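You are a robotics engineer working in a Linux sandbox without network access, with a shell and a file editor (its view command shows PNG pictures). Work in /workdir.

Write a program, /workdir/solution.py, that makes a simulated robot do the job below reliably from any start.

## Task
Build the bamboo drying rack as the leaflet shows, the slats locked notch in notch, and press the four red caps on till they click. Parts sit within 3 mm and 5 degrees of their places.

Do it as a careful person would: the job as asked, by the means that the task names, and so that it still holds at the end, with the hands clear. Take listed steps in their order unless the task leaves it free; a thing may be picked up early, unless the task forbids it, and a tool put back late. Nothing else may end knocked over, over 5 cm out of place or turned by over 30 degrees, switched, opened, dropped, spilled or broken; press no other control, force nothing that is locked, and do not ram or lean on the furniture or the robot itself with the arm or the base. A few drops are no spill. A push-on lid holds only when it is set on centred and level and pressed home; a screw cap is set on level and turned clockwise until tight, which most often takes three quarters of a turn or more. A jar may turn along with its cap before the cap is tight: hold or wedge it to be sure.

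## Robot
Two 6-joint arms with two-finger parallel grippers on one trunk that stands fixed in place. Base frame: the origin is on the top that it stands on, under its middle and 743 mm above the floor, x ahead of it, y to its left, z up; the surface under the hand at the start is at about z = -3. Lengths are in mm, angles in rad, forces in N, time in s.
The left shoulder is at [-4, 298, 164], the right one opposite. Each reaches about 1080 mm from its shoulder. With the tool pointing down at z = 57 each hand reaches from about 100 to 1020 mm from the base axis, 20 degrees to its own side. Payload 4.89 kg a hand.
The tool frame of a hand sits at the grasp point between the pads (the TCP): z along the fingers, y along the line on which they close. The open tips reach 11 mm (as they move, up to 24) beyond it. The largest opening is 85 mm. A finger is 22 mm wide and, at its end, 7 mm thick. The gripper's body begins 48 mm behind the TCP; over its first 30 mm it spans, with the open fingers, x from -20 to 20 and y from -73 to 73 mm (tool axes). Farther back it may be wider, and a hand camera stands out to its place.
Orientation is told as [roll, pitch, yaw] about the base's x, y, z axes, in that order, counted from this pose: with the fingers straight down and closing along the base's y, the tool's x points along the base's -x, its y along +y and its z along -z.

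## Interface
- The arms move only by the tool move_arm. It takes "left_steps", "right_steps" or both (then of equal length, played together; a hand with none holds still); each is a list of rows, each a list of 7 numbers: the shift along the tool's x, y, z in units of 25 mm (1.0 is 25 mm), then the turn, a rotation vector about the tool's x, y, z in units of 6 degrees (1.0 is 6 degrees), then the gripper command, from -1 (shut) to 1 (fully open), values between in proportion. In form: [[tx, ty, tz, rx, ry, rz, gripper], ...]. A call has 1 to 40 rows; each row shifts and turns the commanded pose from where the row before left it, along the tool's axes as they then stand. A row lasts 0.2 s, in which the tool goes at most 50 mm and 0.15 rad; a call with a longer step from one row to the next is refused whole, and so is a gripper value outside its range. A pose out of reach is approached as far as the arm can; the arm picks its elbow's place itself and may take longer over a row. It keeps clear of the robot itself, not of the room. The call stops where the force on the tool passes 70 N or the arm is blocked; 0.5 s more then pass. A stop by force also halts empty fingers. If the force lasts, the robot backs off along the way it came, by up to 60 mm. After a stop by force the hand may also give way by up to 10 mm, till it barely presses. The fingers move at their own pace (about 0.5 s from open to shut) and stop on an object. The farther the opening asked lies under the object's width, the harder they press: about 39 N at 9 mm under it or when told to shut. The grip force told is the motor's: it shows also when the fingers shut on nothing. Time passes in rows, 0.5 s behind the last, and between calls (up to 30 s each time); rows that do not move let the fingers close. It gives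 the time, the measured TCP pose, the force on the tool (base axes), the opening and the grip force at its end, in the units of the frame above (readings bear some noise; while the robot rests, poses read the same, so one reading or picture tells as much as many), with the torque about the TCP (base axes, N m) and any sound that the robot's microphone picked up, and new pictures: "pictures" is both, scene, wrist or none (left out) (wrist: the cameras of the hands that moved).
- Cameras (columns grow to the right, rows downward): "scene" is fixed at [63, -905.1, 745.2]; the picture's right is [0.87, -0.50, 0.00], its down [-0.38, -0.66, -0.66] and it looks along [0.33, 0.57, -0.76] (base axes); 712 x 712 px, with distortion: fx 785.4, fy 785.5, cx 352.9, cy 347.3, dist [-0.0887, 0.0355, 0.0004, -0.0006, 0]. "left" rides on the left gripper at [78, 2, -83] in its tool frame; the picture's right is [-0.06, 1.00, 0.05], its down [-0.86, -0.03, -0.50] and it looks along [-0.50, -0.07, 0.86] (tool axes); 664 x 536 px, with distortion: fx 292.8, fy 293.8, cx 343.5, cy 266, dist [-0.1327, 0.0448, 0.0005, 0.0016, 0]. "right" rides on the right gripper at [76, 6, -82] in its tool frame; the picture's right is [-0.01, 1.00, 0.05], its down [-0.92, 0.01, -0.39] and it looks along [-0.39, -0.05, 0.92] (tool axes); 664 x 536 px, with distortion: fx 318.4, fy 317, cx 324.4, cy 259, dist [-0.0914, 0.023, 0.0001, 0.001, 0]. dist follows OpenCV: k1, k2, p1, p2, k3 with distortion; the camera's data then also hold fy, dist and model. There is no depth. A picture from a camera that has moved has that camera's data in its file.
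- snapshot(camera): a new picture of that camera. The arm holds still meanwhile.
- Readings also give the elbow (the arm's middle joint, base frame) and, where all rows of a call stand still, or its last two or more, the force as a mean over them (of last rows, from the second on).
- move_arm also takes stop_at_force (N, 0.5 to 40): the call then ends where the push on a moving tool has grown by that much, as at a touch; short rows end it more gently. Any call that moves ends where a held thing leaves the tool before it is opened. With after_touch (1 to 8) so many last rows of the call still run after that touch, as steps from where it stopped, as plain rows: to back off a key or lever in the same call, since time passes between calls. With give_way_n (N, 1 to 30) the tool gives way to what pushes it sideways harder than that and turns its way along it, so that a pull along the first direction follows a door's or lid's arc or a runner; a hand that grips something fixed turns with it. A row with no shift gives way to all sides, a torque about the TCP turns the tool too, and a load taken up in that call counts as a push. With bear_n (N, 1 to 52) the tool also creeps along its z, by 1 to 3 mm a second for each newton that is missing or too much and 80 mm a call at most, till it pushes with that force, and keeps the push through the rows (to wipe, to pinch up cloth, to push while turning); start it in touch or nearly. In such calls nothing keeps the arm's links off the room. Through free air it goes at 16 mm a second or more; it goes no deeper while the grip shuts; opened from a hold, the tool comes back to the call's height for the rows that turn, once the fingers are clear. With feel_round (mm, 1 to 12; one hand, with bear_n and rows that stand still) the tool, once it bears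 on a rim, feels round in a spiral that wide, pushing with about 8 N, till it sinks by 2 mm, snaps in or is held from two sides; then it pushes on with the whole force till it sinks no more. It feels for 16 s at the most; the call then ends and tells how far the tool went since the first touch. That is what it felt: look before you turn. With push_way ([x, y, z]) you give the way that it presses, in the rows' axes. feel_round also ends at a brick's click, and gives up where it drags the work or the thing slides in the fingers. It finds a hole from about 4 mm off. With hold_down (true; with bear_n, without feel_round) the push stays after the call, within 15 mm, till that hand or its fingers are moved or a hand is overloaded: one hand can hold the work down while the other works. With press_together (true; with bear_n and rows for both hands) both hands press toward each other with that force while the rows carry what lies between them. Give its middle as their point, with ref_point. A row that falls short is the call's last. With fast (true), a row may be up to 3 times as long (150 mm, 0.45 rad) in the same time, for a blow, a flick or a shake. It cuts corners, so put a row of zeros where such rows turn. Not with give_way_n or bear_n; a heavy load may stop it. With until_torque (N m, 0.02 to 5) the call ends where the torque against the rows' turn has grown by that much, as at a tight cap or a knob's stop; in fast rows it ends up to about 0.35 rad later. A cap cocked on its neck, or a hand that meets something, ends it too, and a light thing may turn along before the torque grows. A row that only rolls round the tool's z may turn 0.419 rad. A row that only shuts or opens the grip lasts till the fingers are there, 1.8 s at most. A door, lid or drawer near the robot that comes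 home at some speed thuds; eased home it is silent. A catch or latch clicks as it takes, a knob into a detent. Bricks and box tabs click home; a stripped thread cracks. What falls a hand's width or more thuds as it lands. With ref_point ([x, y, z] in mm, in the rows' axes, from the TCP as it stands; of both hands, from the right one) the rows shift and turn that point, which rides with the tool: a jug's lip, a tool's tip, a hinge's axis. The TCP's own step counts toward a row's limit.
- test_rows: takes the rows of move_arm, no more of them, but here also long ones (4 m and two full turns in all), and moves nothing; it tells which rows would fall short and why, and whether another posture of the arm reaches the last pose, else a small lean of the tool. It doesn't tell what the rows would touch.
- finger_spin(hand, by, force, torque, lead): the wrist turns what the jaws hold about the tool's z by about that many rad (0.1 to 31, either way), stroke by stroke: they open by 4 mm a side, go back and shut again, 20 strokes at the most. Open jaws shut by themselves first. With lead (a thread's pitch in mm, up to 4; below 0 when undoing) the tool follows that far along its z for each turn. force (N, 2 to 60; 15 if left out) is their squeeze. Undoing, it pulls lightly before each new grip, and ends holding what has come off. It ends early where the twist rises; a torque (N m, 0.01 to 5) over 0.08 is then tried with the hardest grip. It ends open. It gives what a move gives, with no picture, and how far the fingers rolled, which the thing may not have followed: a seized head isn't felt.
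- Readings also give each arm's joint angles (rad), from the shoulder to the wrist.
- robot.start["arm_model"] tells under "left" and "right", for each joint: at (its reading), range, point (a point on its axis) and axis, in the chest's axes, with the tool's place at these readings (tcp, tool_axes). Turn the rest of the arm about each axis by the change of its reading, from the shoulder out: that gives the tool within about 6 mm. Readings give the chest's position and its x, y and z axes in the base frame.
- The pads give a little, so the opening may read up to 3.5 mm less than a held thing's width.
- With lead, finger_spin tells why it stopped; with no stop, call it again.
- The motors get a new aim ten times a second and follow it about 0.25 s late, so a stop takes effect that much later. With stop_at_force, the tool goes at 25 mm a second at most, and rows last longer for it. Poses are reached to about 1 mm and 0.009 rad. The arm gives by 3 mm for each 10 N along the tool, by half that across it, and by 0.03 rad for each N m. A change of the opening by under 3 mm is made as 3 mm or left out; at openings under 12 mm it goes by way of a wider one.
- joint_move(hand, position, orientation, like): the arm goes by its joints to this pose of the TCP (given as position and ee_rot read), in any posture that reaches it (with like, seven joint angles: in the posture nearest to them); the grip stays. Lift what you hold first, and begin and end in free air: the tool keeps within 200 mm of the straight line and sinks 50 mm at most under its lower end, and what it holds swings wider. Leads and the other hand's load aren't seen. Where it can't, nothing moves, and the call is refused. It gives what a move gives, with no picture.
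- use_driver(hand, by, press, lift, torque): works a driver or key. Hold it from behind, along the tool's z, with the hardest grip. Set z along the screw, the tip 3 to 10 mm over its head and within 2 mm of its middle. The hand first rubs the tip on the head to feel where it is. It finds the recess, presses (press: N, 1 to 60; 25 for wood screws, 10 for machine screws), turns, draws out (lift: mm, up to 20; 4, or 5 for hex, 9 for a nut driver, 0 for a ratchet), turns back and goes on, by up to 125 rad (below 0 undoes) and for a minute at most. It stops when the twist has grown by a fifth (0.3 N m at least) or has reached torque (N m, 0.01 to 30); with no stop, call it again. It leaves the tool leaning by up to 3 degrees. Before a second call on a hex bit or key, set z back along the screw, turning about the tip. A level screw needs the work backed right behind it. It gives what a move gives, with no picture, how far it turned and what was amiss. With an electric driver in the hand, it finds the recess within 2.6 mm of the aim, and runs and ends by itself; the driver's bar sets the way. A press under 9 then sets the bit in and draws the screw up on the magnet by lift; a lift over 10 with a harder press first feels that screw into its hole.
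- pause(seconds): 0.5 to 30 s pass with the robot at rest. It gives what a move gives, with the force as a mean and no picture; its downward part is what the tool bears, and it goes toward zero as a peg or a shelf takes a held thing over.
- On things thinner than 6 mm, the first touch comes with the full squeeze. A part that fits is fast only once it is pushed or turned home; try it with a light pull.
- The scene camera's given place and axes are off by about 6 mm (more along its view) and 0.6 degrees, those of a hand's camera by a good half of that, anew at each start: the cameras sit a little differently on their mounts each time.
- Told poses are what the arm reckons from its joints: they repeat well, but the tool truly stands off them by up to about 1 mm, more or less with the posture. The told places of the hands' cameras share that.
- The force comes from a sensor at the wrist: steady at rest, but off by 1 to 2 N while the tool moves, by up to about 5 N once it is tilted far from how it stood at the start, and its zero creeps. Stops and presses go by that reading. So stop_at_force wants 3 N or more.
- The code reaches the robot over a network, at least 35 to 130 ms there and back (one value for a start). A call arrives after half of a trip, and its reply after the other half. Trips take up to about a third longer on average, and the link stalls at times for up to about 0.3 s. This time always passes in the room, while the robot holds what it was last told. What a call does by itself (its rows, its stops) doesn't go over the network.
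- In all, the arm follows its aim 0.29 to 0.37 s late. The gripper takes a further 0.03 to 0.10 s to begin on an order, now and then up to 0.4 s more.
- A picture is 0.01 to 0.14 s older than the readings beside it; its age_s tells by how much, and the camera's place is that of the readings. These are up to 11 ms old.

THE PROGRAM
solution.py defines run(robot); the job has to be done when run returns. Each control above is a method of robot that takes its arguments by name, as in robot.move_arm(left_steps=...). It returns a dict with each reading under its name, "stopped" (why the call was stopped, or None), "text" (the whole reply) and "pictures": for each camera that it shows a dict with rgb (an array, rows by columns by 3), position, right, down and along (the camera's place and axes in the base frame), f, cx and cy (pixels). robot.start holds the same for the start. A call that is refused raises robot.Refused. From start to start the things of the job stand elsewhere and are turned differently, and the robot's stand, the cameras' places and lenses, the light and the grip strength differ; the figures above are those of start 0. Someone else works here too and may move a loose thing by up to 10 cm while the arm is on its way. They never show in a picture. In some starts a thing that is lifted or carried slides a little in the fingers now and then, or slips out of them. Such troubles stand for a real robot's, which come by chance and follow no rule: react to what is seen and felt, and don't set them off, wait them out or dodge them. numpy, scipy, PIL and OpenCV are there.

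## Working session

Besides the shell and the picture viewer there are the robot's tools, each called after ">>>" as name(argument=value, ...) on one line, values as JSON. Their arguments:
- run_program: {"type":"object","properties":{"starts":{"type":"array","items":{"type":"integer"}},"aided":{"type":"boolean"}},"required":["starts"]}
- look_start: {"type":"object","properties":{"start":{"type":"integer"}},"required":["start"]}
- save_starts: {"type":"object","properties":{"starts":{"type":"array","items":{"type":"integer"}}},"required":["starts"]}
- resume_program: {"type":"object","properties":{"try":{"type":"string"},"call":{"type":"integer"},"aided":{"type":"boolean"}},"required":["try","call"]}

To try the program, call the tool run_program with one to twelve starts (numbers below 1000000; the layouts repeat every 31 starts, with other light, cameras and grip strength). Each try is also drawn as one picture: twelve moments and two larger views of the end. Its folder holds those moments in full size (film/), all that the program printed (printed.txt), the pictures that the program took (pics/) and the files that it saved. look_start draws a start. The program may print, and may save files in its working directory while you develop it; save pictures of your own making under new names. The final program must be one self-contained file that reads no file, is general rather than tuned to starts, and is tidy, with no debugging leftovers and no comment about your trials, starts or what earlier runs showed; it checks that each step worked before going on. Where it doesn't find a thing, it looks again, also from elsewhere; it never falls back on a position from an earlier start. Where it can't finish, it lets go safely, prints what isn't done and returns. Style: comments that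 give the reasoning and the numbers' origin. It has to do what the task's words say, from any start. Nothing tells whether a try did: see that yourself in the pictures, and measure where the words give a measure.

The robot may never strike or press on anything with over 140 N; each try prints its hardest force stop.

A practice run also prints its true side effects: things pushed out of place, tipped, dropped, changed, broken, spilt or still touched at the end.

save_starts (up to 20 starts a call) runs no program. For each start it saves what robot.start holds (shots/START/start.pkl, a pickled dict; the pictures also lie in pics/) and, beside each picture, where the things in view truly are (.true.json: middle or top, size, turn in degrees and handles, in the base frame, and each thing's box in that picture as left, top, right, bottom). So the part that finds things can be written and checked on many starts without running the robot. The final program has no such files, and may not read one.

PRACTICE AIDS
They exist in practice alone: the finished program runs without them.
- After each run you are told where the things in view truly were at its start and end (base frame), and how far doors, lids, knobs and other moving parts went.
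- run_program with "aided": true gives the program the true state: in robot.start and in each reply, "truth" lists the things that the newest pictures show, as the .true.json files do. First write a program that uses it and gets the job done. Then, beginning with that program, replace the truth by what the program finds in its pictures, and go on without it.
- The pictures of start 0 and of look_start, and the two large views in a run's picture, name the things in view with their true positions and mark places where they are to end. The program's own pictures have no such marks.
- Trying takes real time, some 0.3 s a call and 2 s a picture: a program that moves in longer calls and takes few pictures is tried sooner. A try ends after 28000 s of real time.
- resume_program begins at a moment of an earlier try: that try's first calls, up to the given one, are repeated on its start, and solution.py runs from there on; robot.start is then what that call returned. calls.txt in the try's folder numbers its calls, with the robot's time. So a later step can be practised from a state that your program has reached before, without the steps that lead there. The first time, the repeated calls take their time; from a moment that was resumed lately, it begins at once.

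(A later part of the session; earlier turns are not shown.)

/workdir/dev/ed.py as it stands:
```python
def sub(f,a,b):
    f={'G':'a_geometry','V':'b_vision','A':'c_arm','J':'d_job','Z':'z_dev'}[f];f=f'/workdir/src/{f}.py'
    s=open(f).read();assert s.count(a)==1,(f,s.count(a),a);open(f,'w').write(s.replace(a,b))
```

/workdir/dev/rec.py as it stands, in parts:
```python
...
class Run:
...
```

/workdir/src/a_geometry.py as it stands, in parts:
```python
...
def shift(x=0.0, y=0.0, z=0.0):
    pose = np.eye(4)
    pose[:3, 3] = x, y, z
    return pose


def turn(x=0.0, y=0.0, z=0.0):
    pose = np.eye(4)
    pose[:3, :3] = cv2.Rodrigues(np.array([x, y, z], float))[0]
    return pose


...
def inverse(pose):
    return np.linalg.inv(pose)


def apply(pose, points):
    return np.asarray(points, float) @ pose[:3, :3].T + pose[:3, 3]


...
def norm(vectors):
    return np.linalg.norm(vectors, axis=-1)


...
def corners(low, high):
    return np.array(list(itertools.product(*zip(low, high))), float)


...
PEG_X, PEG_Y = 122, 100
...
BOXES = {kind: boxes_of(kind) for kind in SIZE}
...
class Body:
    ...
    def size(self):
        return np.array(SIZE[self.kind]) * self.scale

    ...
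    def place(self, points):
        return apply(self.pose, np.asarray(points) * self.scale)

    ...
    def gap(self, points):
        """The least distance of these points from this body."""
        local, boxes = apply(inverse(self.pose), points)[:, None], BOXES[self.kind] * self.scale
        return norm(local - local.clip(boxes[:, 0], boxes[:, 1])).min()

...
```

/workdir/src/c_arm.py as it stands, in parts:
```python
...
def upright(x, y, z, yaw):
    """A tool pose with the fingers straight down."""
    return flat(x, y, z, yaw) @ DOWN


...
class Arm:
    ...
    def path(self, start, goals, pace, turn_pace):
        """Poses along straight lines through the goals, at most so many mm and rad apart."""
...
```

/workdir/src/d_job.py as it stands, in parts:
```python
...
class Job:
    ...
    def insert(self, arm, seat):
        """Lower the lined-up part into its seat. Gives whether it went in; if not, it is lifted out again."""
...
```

```bash
cd /workdir/dev && cat > calls.py <<'E'
from rec import *
R=Run(sys.argv[1])
for n in range(int(sys.argv[2]),int(sys.argv[3])+1):
    if n not in R.calls: break
    name,k,r=R.calls[n]
    if name=='test_rows': continue
    h='left' if 'left_steps' in k else 'right'
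    print(n,name,h,len(k.get(h+'_steps',[])),{a:b for a,b in k.items() if 'steps' not in a and a!='pictures'},'t',r['t'],np.round(r[h+'_position'],1),np.round(r[h+'_ee_rot'],2),'F',np.round(r[h+'_force'],1),'w',r[h+'_gripper_width'],'g',r[h+'_grasp_force'],r.get('heard') or '',(r.get('stopped') or '')[:90])
E
python3 calls.py 016_start35 84 95; python3 calls.py 016_start35 122 129;  python3 calls.py 016_start35 155 161; grep -n "TIP_GAP" ../src_v1/*.py; for s in 32 59; do grep -v "trim\|found" ../runs/016_start$s/say.txt | cut -c1-200; done
```

```text
84 move_arm right 12 {} t 211.0 [ 292.3 -285.2  123.5] [ 0.    0.03 -0.  ] F [-0.1 -0.2  1. ] w 85.3 g 0.1  
85 move_arm right 7 {} t 213.3 [ 293.4 -284.    40.8] [ 0.    0.03 -0.  ] F [ 0.  -0.1  1. ] w 19.7 g 0.0  
86 move_arm right 12 {'stop_at_force': 6} t 216.6 [ 294.3 -283.7   20. ] [ 0.    0.03 -0.  ] F [0.3 0.  0.7] w 19.7 g 0.0  
87 move_arm right 3 {} t 218.1 [ 294.3 -283.7   20.1] [ 0.    0.03 -0.  ] F [ 0.  -0.2  0.6] w 11.6 g 26.9  
88 move_arm right 23 {} t 223.4 [ 301.9 -114.1   93.7] [-0.01  0.03  1.82] F [ 0.5  0.2 -0.5] w 11.6 g 27.2  
89 move_arm right 1 {} t 224.7 [ 311.8 -151.1   94.4] [-0.    0.    1.82] F [-0.4 -0.1  0.2] w 11.6 g 27.1  
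90 move_arm right 8 {} t 227.0 [ 312.  -151.2   50. ] [-0.    0.    1.82] F [ 0.2  0.1 -0.1] w 11.6 g 26.7  
91 move_arm right 4 {} t 228.5 [ 311.8 -150.9   48.8] [-0.    0.    1.82] F [ 0.5 -0.2  0.2] w 11.6 g 26.6  
92 move_arm right 4 {} t 230.0 [ 311.6 -152.2   48.6] [0.   0.02 1.82] F [ 0.2  0.4 -0.1] w 11.6 g 27.2  
93 move_arm right 4 {} t 231.5 [ 311.1 -151.2   48.3] [0.   0.01 1.81] F [0.  0.  0.4] w 11.6 g 26.3  
94 move_arm right 4 {} t 233.0 [ 311.1 -151.2   48.2] [0.   0.01 1.82] F [-0.2 -0.1  0.3] w 11.6 g 26.6  
95 move_arm right 24 {'stop_at_force': 10} t 238.2 [ 311.4 -151.5   31.6] [0.   0.02 1.81] F [0.  0.1 1.4] w 11.6 g 26.8  stopped in row 23 (right hand): the force on the tool changed by as much as was asked; the
123 move_arm right 18 {} t 306.6 [ 344.2 -377.7  122.7] [-0.    0.04  0.22] F [ 0.4 -0.1  0.6] w 85.3 g 0.1  
124 move_arm right 7 {} t 308.9 [ 343.5 -376.8   40.4] [-0.    0.04  0.21] F [ 0.1 -0.4  0.7] w 19.7 g 0.1  
125 move_arm right 12 {'stop_at_force': 6} t 312.2 [ 344.5 -376.9   19.1] [-0.    0.04  0.21] F [-0.2 -0.1  0.8] w 19.7 g 0.0  
126 move_arm right 3 {} t 313.8 [ 344.5 -376.9   19.1] [-0.    0.04  0.21] F [-0.2 -0.3  0.5] w 11.6 g 26.2  
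127 move_arm right 23 {} t 315.2 [ 324.6 -377.    91.8] [-0.    0.04  0.21] F [ 0.7 -0.6  0.6] w 0.0 g 21.7  stopped in row 5 (right hand): the held thing left the tool; the commanded pose is now the
128 move_arm right 3 {} t 316.8 [ 324.7 -377.1   91.9] [-0.    0.04  0.21] F [ 0.9 -0.5  0.3] w 8.1 g 0.1  
129 move_arm right 3 {} t 318.1 [ 324.2 -376.8  121.8] [-0.    0.04  0.21] F [-0.1  0.1 -0.2] w 8.1 g 0.0  
155 move_arm right 25 {} t 387.0 [ 341.2 -379.8  122.9] [-0.    0.04  0.21] F [ 0.4 -0.3  0.2] w 85.3 g 0.1  
156 move_arm right 7 {} t 389.3 [ 340.6 -379.7   41.2] [0.   0.04 0.21] F [0.  0.3 0.7] w 19.7 g 0.1  
157 move_arm right 12 {'stop_at_force': 6} t 392.6 [ 341.8 -379.6   20.4] [0.   0.04 0.21] F [-0.2 -0.3  0.2] w 19.7 g 0.0  
158 move_arm right 3 {} t 394.1 [ 341.8 -379.6   20.4] [0.   0.04 0.21] F [-0.1 -0.6  0.5] w 11.6 g 26.6  
159 move_arm right 23 {} t 396.1 [ 293.1 -349.8   94. ] [-0.    0.04  0.39] F [-0.2 -0.2  0.3] w 0.0 g 19.3  stopped in row 7 (right hand): the held thing left the tool; the commanded pose is now the
160 move_arm right 3 {} t 397.6 [ 293.1 -349.7   93.9] [-0.    0.04  0.39] F [-0.1 -0.3  0.2] w 8.1 g 0.0  
161 move_arm right 3 {} t 398.9 [ 293.  -349.6  123.8] [-0.    0.04  0.39] F [ 0.2 -0.1 -0.3] w 8.1 g 0.1  
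../src_v1/d_job.py:9:TIP_GAP = 2.5  # the finger tips stay this far over a part's underside
../src_v1/d_job.py:140:            tips = shift(-side * HOLD_X[kind] * self.scale, 0, TIP_GAP + 11 * abs(np.sin(lean)))
#19 shelf ([232.2 -541.4] -7.45)
#36 calibrated [242.7 22.6 -8.2] 0.90 1.39 9 6
#40 calibrated [242.7 22.7 -7.3] 0.90 0.94
#43 long right [275.4 -159.6] -5.41 82.70 153.01
#44   part [-0.2 0.7 0.0 -0.0 0.1 -0.5] 1.00 (0.99 0.06 1.00) 0.26
#45   part [0.3 0.1 0.1 0.0 0.0 0.2] 1.00 (1.00 0.07 0.71) 0.16
#48   held [-0.0 0.4 0.1 0.0 7.4 -2.0] 1.00 [0.2 0.1 1.0 3.0 23.1 1.4] 11.20
#48   frame [0.1 0.1 0.0 0.5 0.3 1.0] 0.79
#54   inserted 0.16 [-0.6 -0.1 1.3]
#58   proud 0.17 [-0.6 0.0 1.5]
#60   frame [0.1 -0.2 -0.0 0.6 0.0 -1.1] 0.85
#62 long right [292.4 -193.1] -6.82 82.69 133.37
#63   part [0.0 0.6 0.1 -0.0 -0.0 1.1] 1.00 (0.99 0.02 1.00) 0.26
#64   part [0.4 0.1 0.1 0.0 0.0 -0.2] 1.00 (1.00 0.11 0.71) 0.16
#67   held [0.0 0.2 0.2 0.0 0.4 0.1] 1.00 [0.2 0.1 1.0 3.0 22.4 1.4] 11.20
#67   frame [-0.0 -0.1 -0.1 1.3 0.1 0.8] 0.79
#70   inserted 0.14 [-0.1 0.1 1.0]
#74   proud 0.27 [-0.3 -0.2 0.9]
#76   frame [0.0 0.0 0.0 0.1 -0.1 -0.7] 0.85
#78 long right [264.7 -236.4] -7.30 82.70 107.08
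#79   part [-0.0 0.3 0.1 -0.0 -0.0 -0.0] 1.00 (0.99 0.01 1.00) 0.24
#80   part [0.2 0.3 0.1 0.0 0.0 0.0] 1.00 (0.99 0.08 0.71) 0.16
#83   held [-0.1 0.3 -0.2 0.0 8.6 0.0] 1.00 [0.2 0.1 1.0 3.0 23.1 1.4] 11.20
#83   frame [0.2 0.1 0.2 -0.9 0.5 -0.6] 0.83
#86   inserted 0.30 [-0.1 0.1 1.2]
#90   proud 0.27 [-0.2 0.2 1.9]
#92   frame [0.2 -0.3 0.2 0.6 0.6 0.6] 0.87
#99 relocate right -10.07 -25.00 [205.4 -275.8] [275.6 -158.8] 63.64
#100   part [-0.6 -0.4 0.0 0.0 -0.0 0.2] 1.00 (0.99 0.02 0.95) 0.42
#101   part [-0.6 -0.1 0.1 -0.0 -0.0 -0.3] 0.97 (0.99 0.06 0.76) 0.34
#105    ! 265.70 ['stopped in row 10 (right hand): the held thing left the tool; the commanded pose is now the measured one']
#105 TROUBLE the right arm stopped: stopped in row 10 (right hand): the held thing left the tool; the commanded pose is now the measured one
#130   frame [-0.8 0.1 -0.3 1.0 1.1 0.1] 0.86
#138 relocate right 0.00 -0.00 [302.8 -282.4] [275.6 -158.8] 69.95
#139   part [-0.8 0.1 -0.0 -0.0 0.0 -0.2] 0.50 (0.97 0.29 1.00) 0.22
#139 TROUBLE the part isn't where it was
#162   frame [0.2 0.1 -0.3 1.2 -0.7 -0.5] 0.87
#170 relocate right 0.00 -0.00 [302.2 -284.0] [275.6 -158.8] 69.26
#171   part [-1.2 -1.3 -0.0 -0.0 0.0 -18.8] 0.49 (0.97 0.27 1.00) 0.21
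#171 TROUBLE the part isn't where it was
#194   frame [0.1 -0.1 -0.3 0.8 -1.3 -0.1] 0.87
#202 relocate right 0.00 -0.00 [302.5 -282.3] [275.6 -158.8] 70.02
#203   part [-1.2 0.2 -0.0 -0.0 0.0 2.1] 0.50 (0.97 0.30 1.00) 0.21
#203 TROUBLE the part isn't where it was
#226   frame [-0.1 -0.2 -0.3 0.6 -0.1 0.1] 0.86
#228 real time 927.98 cpu 307.22
#19 shelf ([265.2 -617.4] -7.45)
#36 calibrated [303.9 -41.2 -4.1] 0.91 1.26 9 6
#40 calibrated [303.8 -41.3 -6.1] 0.91 1.06
#43 long right [304.6 -222.0] -3.04 84.22 193.65
#44   part [0.5 0.4 -0.0 -0.0 0.1 0.4] 1.00 (0.99 0.15 1.00) 0.19
#45   part [-0.0 0.3 0.0 0.0 0.0 -0.0] 1.00 (0.99 0.28 0.86) 0.11
#48   held [0.1 0.6 -0.1 0.0 1.5 2.2] 0.98 [0.1 0.1 0.7 3.0 10.8 1.0] 12.90
#48   frame [0.2 -0.4 -0.1 0.4 -0.1 -0.3] 0.83
#52   inserted -0.80 [-1.1 -1.0 7.4]
#56   proud 0.88 [1.1 0.8 1.4]
#58   frame [-0.2 -0.4 0.0 2.8 -0.2 1.1] 0.85
#63 long left [322.6 -276.2] 171.05 -95.73 inf
#64    ! 175.70 ['stopped in row 27 (left hand): the force on the tool passed its limit at 82 N (the readings are from after the stop) (hand on the other arm); the commanded pose is now the measured o
#64 TROUBLE the left arm stopped: stopped in row 27 (left hand): the force on the tool passed its limit at 82 N (the readings are from after the stop) (hand on the other arm); the commanded pose is no
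#89   frame [-0.1 0.5 -0.3 3.6 -1.7 -0.6] 0.90
#91 long right [322.9 -276.4] -8.81 84.23 166.74
#92   part [0.5 0.7 -0.0 -0.0 0.1 0.4] 1.00 (1.00 0.11 1.00) 0.19
#93   part [0.5 0.3 0.0 0.0 0.0 -0.5] 1.00 (0.99 0.23 0.88) 0.11
#96   held [-0.0 -0.1 -0.1 0.0 2.2 -1.7] 0.98 [0.1 0.1 0.8 3.0 13.1 1.5] 12.90
#96   frame [0.2 -0.3 -0.2 2.2 -0.9 1.4] 0.83
#101   inserted -0.36 [-0.4 0.1 1.8]
#105   proud 0.88 [-1.1 0.6 2.2]
#107   frame [0.1 -0.0 0.1 -1.0 -0.7 -2.6] 0.87
#120 relocate right -2.08 -5.00 [298.4 -303.7] [305.1 -221.3] 135.68
#121   part [-0.3 -0.6 0.0 -0.0 0.0 -0.7] 1.00 (0.98 0.00 0.95) 0.59
#122   part [9.0 -0.2 0.0 0.0 0.0 0.0] 0.92 (0.99 0.01 0.81) 0.50
#132 long right [305.1 -221.3] -3.02 84.17 193.98
#133   part [9.5 -0.2 0.1 -0.0 -0.1 1.5] 1.00 (0.99 0.12 1.00) 0.15
#134   part [0.2 0.0 0.0 -0.0 0.0 0.0] 0.99 (0.99 0.19 0.89) 0.11
#137   held [0.2 0.1 -0.1 0.0 -5.3 0.6] 1.00 [0.1 0.1 0.7 3.0 11.6 1.2] 12.90
#137   frame [0.2 0.4 -0.2 -0.0 -0.9 1.0] 0.80
#144   inserted -0.65 [-2.4 -1.2 6.7]
#148   proud 0.98 [-0.3 0.3 1.6]
#150   frame [-0.2 -0.1 0.1 0.8 -0.3 -1.0] 0.86
#158 relocate right -2.08 -5.00 [312.6 -354.2] [305.1 -221.3] 111.36
#159   part [0.0 -0.6 0.0 -0.0 0.0 -0.4] 1.00 (0.99 0.00 0.95) 0.59
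#160   part [6.7 -0.1 0.0 0.0 0.0 -0.2] 0.93 (0.99 0.03 0.86) 0.41
#170 long right [305.1 -221.3] -3.02 84.17 193.98
#171   part [8.4 0.3 0.0 -0.0 0.0 3.8] 1.00 (0.99 0.12 1.00) 0.19
#172   part [0.4 0.1 -0.0 -0.0 0.0 0.0] 1.00 (0.99 0.21 0.87) 0.11
#175   held [-0.2 0.2 0.3 -0.0 -0.9 -2.7] 1.00 [0.1 0.1 0.7 3.0 12.5 1.3] 12.90
#175   frame [0.3 0.2 -0.2 0.3 -0.1 -0.4] 0.80
#178   inserted 4.04 [-0.4 0.6 0.3]
#180   inserted -0.76 [-1.7 1.3 6.5]
#184   proud 1.18 [0.0 0.5 1.7]
#186   frame [-0.4 -0.2 -0.4 0.3 -0.3 1.3] 0.87
#204 relocate right -17.95 -5.00 [297.9 -395.7] [305.1 -221.3] 96.78
#205   part [-0.7 -0.8 -0.1 0.0 -0.0 0.2] 1.00 (0.98 0.00 1.00) 0.19
#206   part [-0.3 -0.0 -0.0 0.0 0.0 0.3] 1.00 (0.95 0.00 0.90) 0.55
#211    ! 472.30 ['stopped in row 13 (right hand): the held thing left the tool; the commanded pose is now the measured one']
#211 TROUBLE there is no free place for the part
#236   frame [-0.5 -0.1 -0.4 2.8 -2.4 0.5] 0.90
#238 short right [304.7 -222.0] -2.75 -5.75 187.42
#239   part [0.2 0.3 0.0 -0.0 -0.1 -0.5] 1.00 (0.99 0.00 1.00) 0.19
#240   part [-0.0 0.3 -0.0 -0.0 -0.0 0.4] 1.00 (0.99 0.00 0.90) 0.14
#243   held [0.4 0.2 -0.2 -0.0 0.7 -3.4] 0.97 [0.1 0.1 1.0 3.0 10.4 1.9] 12.90
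#243   frame [0.3 -0.5 -0.1 -0.9 -1.5 -0.5] 0.83
#250   inserted -0.76 [-1.0 0.3 0.6]
#254   proud 0.99 [-0.5 0.3 1.7]
#256   frame [-0.2 0.2 -0.2 0.1 -2.6 1.0] 0.86
#268 relocate right -47.63 -0.00 [286.1 -445.3] [305.1 -221.3] 85.92
#269   part [-0.5 -0.5 -0.0 0.0 0.0 0.3] 1.00 (0.98 0.00 0.81) 0.46
#270   part [0.3 -0.0 -0.0 0.0 0.0 -0.0] 1.00 (0.95 0.00 0.76) 0.52
#280 short right [305.1 -221.3] -3.02 -5.73 187.98
#281   part [-0.3 -0.2 0.0 -0.0 -0.1 -1.4] 1.00 (0.99 0.00 1.00) 0.27
#282   part [-0.3 -0.3 -0.0 -0.0 -0.0 -0.2] 1.00 (0.98 0.00 0.90) 0.17
#285   held [0.1 0.1 -0.3 -0.0 0.4 1.5] 0.97 [0.2 0.1 1.0 3.0 28.0 3.0] 12.90
#285   frame [0.1 -0.2 -0.1 0.7 -3.4 -0.1] 0.84
#288   inserted -0.63 [-1.1 0.9 0.8]
#292   proud 0.79 [0.0 1.2 1.8]
#294   frame [-0.0 0.2 -0.1 1.1 -2.9 0.3] 0.85
#300 relocate right -47.63 -0.00 [275.9 -496.4] [305.1 -221.3] 48.18
#301   part [-0.0 1.3 -0.0 -0.0 -0.0 1.9] 0.12 (0.00 0.00 0.81) 15.00
#301 TROUBLE the part isn't where it was
#324   frame [-0.4 0.3 -0.1 2.3 -0.9 -0.8] 0.90
#326 short right [346.7 -533.2] -5.56 -5.76 18.08
#327   part [0.5 0.0 0.0 -0.0 -0.0 -1.7] 1.00 (0.97 0.00 1.00) 0.24
#328   part [0.2 0.3 -0.0 -0.0 -0.0 -0.2] 1.00 (0.93 0.00 0.86) 0.14
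#329 TROUBLE the fingers met something beside the part
#352   frame [-0.1 -0.1 -0.1 2.4 -0.8 0.3] 0.90
#354 short right [346.8 -533.3] -5.63 -5.74 18.03
#355   part [0.3 0.2 -0.1 -0.0 0.0 -0.1] 1.00 (0.97 0.00 1.00) 0.23
#356   part [0.2 0.1 -0.0 -0.0 -0.0 0.1] 1.00 (0.93 0.00 0.87) 0.15
#359    ! 785.80 ['stopped in row 5 (right hand): the held thing left the tool; the commanded pose is now the measured one']
#359 TROUBLE the right arm stopped: stopped in row 5 (right hand): the held thing left the tool; the commanded pose is now the measured one
#384   frame [0.1 0.0 -0.1 1.8 -0.4 -0.6] 0.90
#386 short right [343.0 -509.1] -7.79 -5.77 42.70
#387   part [0.4 -0.6 0.0 0.0 0.0 -19.0] 0.39 (0.95 0.16 1.00) 0.19
#387 TROUBLE the part isn't where it was
#411   frame [-0.1 0.1 -0.2 2.1 -0.6 0.2] 0.90
#413 short right [342.8 -507.7] -7.49 -5.76 43.87
#414   part [1.0 0.2 0.0 -0.0 -0.0 -4.2] 0.47 (0.96 0.24 1.00) 0.21
#416 real time 1059.40 cpu 215.94
```

```bash
cd /workdir/dev && grep -B3 -A1 "TROUBLE the part doesn" ../runs/016_start33/say.txt | cut -c1-200; grep "leant\|touch" ../runs/016_*/say.txt | cut -c1-200; python3 calls.py 016_start59 327 331;  python3 calls.py 016_start59 356 359; N=$(grep "TROUBLE the part doesn" ../runs/016_start33/say.txt | sed 's/#\([0-9]*\).*/\1/'); python3 rec.py 016_start33 $N
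```

```text
#395   part [-0.3 0.1 0.0 0.0 0.0 0.0] 0.98 (0.98 0.00 1.00) 0.31
#396   part [-0.3 0.1 0.0 -0.0 0.0 0.0] 0.71 (0.98 0.00 1.00) 0.26
#399   held [0.8 0.1 0.0 0.0 -0.0 -0.0] 0.48 [0.5 0.4 0.5 1.0 1.0 1.0] 18.90
#399 TROUBLE the part doesn't lie in the fingers as it was taken
#427   frame [0.3 -0.8 0.5 1.1 0.5 0.0] 0.86
--
#482   part [-0.1 0.1 0.0 -0.0 0.0 0.0] 0.98 (0.96 0.00 1.00) 0.25
#483   part [-0.3 0.8 0.0 -0.0 0.0 0.0] 0.88 (0.96 0.00 1.00) 0.27
#486   held [-0.1 0.1 0.0 0.0 0.0 -0.0] 0.46 [0.5 0.3 0.5 1.0 1.0 1.0] 18.90
#486 TROUBLE the part doesn't lie in the fingers as it was taken
#515   frame [-0.1 -0.5 0.6 1.3 1.3 0.2] 0.86
../runs/016_start33/say.txt:#528    ! 1070.30 ['the left tool went since the first touch: [2.4, 5.2, -0.6]']
../runs/016_start39/say.txt:#1    ! 1.70 ['the right forearm leant on something, up to 46 N', 'stopped in row 5 (right hand): the arm was blocked; the commanded pose is now the measured one']
327 move_arm right 28 {} t 713.6 [ 307.1 -529.4  122.7] [ 0.    0.12 -0.1 ] F [-1.   0.8  0.8] w 84.9 g 0.1  
328 move_arm right 7 {} t 715.8 [ 307.2 -529.2   42.7] [ 0.    0.12 -0.1 ] F [-0.6  0.5  1.2] w 20.7 g 0.1  
329 move_arm right 13 {'stop_at_force': 6} t 719.5 [ 307.6 -529.3   19.8] [ 0.    0.12 -0.1 ] F [-0.4  0.5  0.9] w 20.7 g 0.1  stopped in row 13 (right hand): the force on the tool changed by as much as was asked; the
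330 move_arm right 6 {} t 721.5 [ 306.9 -528.2  130. ] [ 0.    0.12 -0.1 ] F [-0.5  1.1  0.3] w 20.7 g 0.1  
331 move_arm right 11 {} t 724.4 [ 299.1 -378.6  349.6] [-0.  0.  0.] F [-0.5  0.3  1.8] w 85.1 g 0.0  
356 move_arm right 7 {} t 779.3 [ 307.6 -528.6   43.7] [-0.    0.12 -0.1 ] F [-0.9  0.7  0.7] w 20.5 g 0.1  
357 move_arm right 13 {'stop_at_force': 6} t 782.7 [ 307.7 -528.4   20.8] [-0.    0.12 -0.1 ] F [-1.6  0.6  1.5] w 20.5 g 0.1  
358 move_arm right 3 {} t 784.3 [ 307.7 -528.4   20.8] [-0.    0.12 -0.1 ] F [-0.8  1.1  0.8] w 12.9 g 22.5  
359 move_arm right 29 {} t 785.8 [ 327.4 -517.9   99.9] [-0.    0.12 -0.1 ] F [-1.   0.6  0.2] w 0.0 g 16.0  stopped in row 5 (right hand): the held thing left the tool; the commanded pose is now the
```

View /workdir/v/m.png

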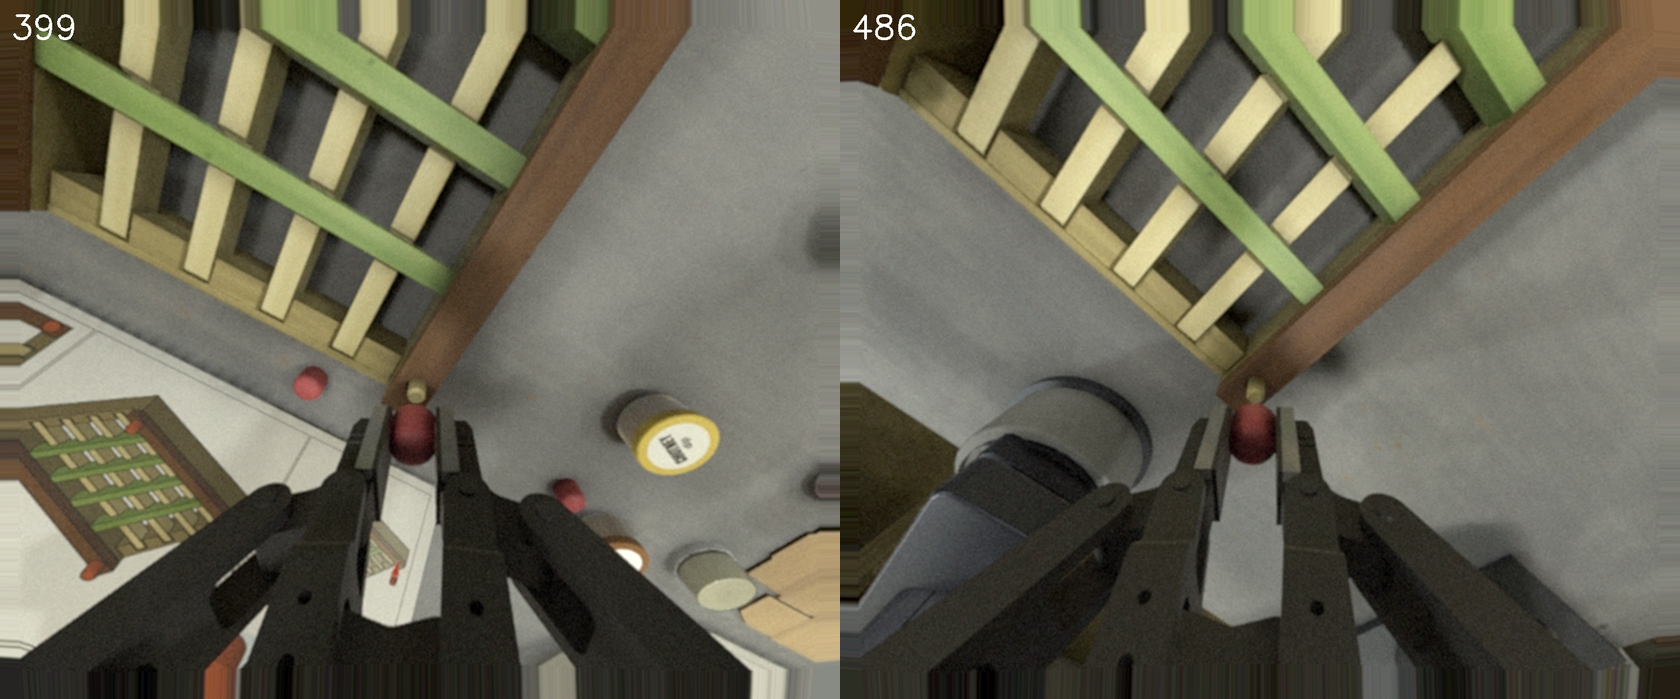

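```bash
cd /workdir && cp -r src src_v2 && cd dev && cat > e1.py <<'E'
from ed import sub
# ---------------- geometry
sub('G','''CAP_SKIN =''','''PEGS = [[(x - 4, y - 4, 34), (x + 4, y + 4, 56)] for x in (-PEG_X, PEG_X) for y in (-PEG_Y, PEG_Y)]
SOLIDS = dict(BOXES, frame=np.concatenate([BOXES["frame"], PEGS]))
CAP_SKIN =''')
sub('G','''    def at(self, pose):''','''    def footing(self, quarters=None):
        """In the part's axes: the middle of the face that it lies on after so many quarter turns from
        upright (as it lies now, if left out), with z pointing up through the part. A bar rolls about
        its length, a cap tips about a diameter."""
        angle = (self.stance if quarters is None else quarters) * np.pi / 2
        tumble = turn(y=angle) if self.kind == "cap" else turn(x=angle)
        return shift(z=self.size[2] / 2) @ tumble @ shift(z=-abs(tumble[:3, 2]) @ self.size / 2)

    @property
    def stance(self):
        """By how many quarter turns the part has tumbled from upright."""
        return max(range(4), key=lambda quarters: (self.pose @ self.footing(quarters))[2, 2])

    def at(self, pose):''')
sub('G','''        hulls = [corners(*box) for box in BOXES[self.kind]]
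        if self.kind == "frame":
            hulls += [corners((x - 4, y - 4, 34), (x + 4, y + 4, 56))
                      for x in (-PEG_X, PEG_X) for y in (-PEG_Y, PEG_Y)]
        return [self.place(hull) for hull in hulls]
''','''        return [self.place(corners(*box)) for box in SOLIDS[self.kind]]
''')
sub('G','''    def gap(self, points):
        """The least distance of these points from this body."""
        local, boxes = apply(inverse(self.pose), points)[:, None], BOXES[self.kind] * self.scale
        return norm(local - local.clip(boxes[:, 0], boxes[:, 1])).min()
''','''    def gap(self, points, radii=0):
        """The least distance from this body of these points, or of balls around them."""
        local, boxes = apply(inverse(self.pose), points)[:, None], SOLIDS[self.kind] * self.scale
        return (norm(local - local.clip(boxes[:, 0], boxes[:, 1])).min(1) - radii).min()
''')
E
python3 e1.py; python3 - <<'E'
import sys; sys.path.insert(0,'/workdir/dev')
from rec import *
R=Run('016_start35')
r=R.calls[0][2]
for h in ('right',):
    m=r['arm_model'][h]
    for k in m: print(k,np.round(m[k],2).tolist())
for n in range(160,185):
    t=R.calls[n][2].get('truth')
    if t:
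        for x in t:
            if 'long' in str(x.get('name','')) and abs(x.get('middle',[0,0,0])[1]+384)<5: print(n,x)
for n,c in R.calls.items():
    if c[0]=='test_rows' and 'short' in c[2]['text']: print(n,c[2]['text'][:400]); break
print(R.calls[127][2]['text'])
E
```

```text
at [-1.3, -0.21, 0.0, 1.8, 1.59, 1.57, -1.3]
range [[-2.97, 2.97], [-1.66, 1.95], [0.0, 0.0], [0.03, 2.86], [-1.15, 4.76], [-2.97, 2.97], [-3.05, 3.05]]
point [[60.0, -420.0, 0.0], [192.8, -382.4, 0.0], [192.8, -382.4, 0.0], [42.8, -333.7, 415.9], [149.5, -710.8, 407.6], [271.7, -676.2, 407.6], [299.0, -772.6, 307.7]]
axis [[0.0, 0.0, 1.0], [0.96, 0.27, 0.0], [0.0, 0.0, 0.0], [0.96, 0.27, 0.0], [-0.96, -0.27, 0.0], [-0.27, 0.96, -0.0], [0.0, -0.0, -1.0]]Traceback (most recent call last):
  File "<stdin>", line 7, in <module>
    return _wrapfunc(a, 'round', decimals=decimals, out=out)
    return _wrapit(obj, method, *args, **kwds)
    result = getattr(arr, method)(*args, **kwds)
numpy._core._exceptions._UFuncOutputCastingError: Cannot cast ufunc 'multiply' output from dtype('float64') to dtype('bool') with casting rule 'same_kind'
```

```bash
cd /workdir/dev && python3 - <<'E'
from rec import *
R=Run('016_start35')
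for n in range(160,185):
    t=R.calls[n][2].get('truth')
    if t:
        print(n,type(t),str(t)[:900]); break
R=Run('016_start46');seen=set()
import re
for n,c in R.calls.items():
    if c[0]=='test_rows':
        k=re.sub(r'[-\d.]+','',c[2]['text'])[:90]
        if k not in seen and len(seen)<5: seen.add(k); print(n,c[2]['text'][:300],[k for k in c[2]])
E
```

```text
160 <class 'list'> [{'name': 'rack frame', 'centre': [245.0, -122.0, 19.0], 'size': [267.0, 210.0, 53.0], 'yaw': -76.0, 'tilt': 0, 'foot_top_z': [-8.0, 46.0]}, {'name': 'long slat', 'centre': [300.0, -108.0, 11.0], 'size': [256.0, 11.0, 15.0], 'yaw': 104.0, 'tilt': 0, 'foot_top_z': [4.0, 19.0]}, {'name': 'short slat', 'centre': [420.0, -450.0, 0.0], 'size': [199.0, 11.0, 15.0], 'yaw': 1.0, 'tilt': 0, 'foot_top_z': [-8.0, 8.0]}, {'name': 'long slat', 'centre': [263.0, -117.0, 11.0], 'size': [256.0, 11.0, 15.0], 'yaw': -76.0, 'tilt': 0, 'foot_top_z': [4.0, 19.0]}, {'name': 'short slat', 'centre': [435.0, -416.0, 0.0], 'size': [199.0, 11.0, 15.0], 'yaw': 3.0, 'tilt': 0, 'foot_top_z': [-8.0, 8.0]}, {'name': 'long slat', 'centre': [348.0, -384.0, -2.0], 'size': [256.0, 11.0, 15.0], 'yaw': 11.0, 'tilt': 90, 'foot_top_z': [-8.0, 4.0]}, {'name': 'short slat', 'centre': [369.0, -557.0, 0.0], 'size': [199.0, 11.0, 1
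3 every row is in reach ['stopped', 'text', 'every row is in reach', 'truth', 'pictures']
75 right hand would fall short: row 8, 9 (row 8: the arm would meet the robot's body; short by 106.0 mm and 0.0 rad; no clear posture reaches the last pose from here; it does with the tool turned by [-0.262, 0.035, 0.0] rad about the base axes) ['stopped', 'text', 'right hand would fall short', 'truth', 'pictures']
77 left hand would fall short: row 10, 11, 12, 13, 14 (row 10: the arm would meet the other arm; short by 50.0 mm and 0.0 rad; no clear posture reaches the last pose from here; it does with the tool turned by [-0.524, 0.087, 0.0] rad about the base axes) ['stopped', 'text', 'left hand would fall short', 'truth', 'pictures']
78 left hand would fall short: row 11, 12, 13, 14 (row 11: the arm would meet the other arm; short by 25.0 mm and 0.0 rad; another posture of the arm reaches the last pose) ['stopped', 'text', 'left hand would fall short', 'truth', 'pictures']
82 left hand would fall short: row 10, 11, 12, 13, 14, 15 (row 10: the arm would meet the other arm; short by 23.0 mm and 0.0 rad; no clear posture reaches the last pose from here; it does with the tool turned by [0.07, 0.524, 0.0] rad about the base axes) ['stopped', 'text', 'left hand would fall short', 'truth', 'pictures']
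```

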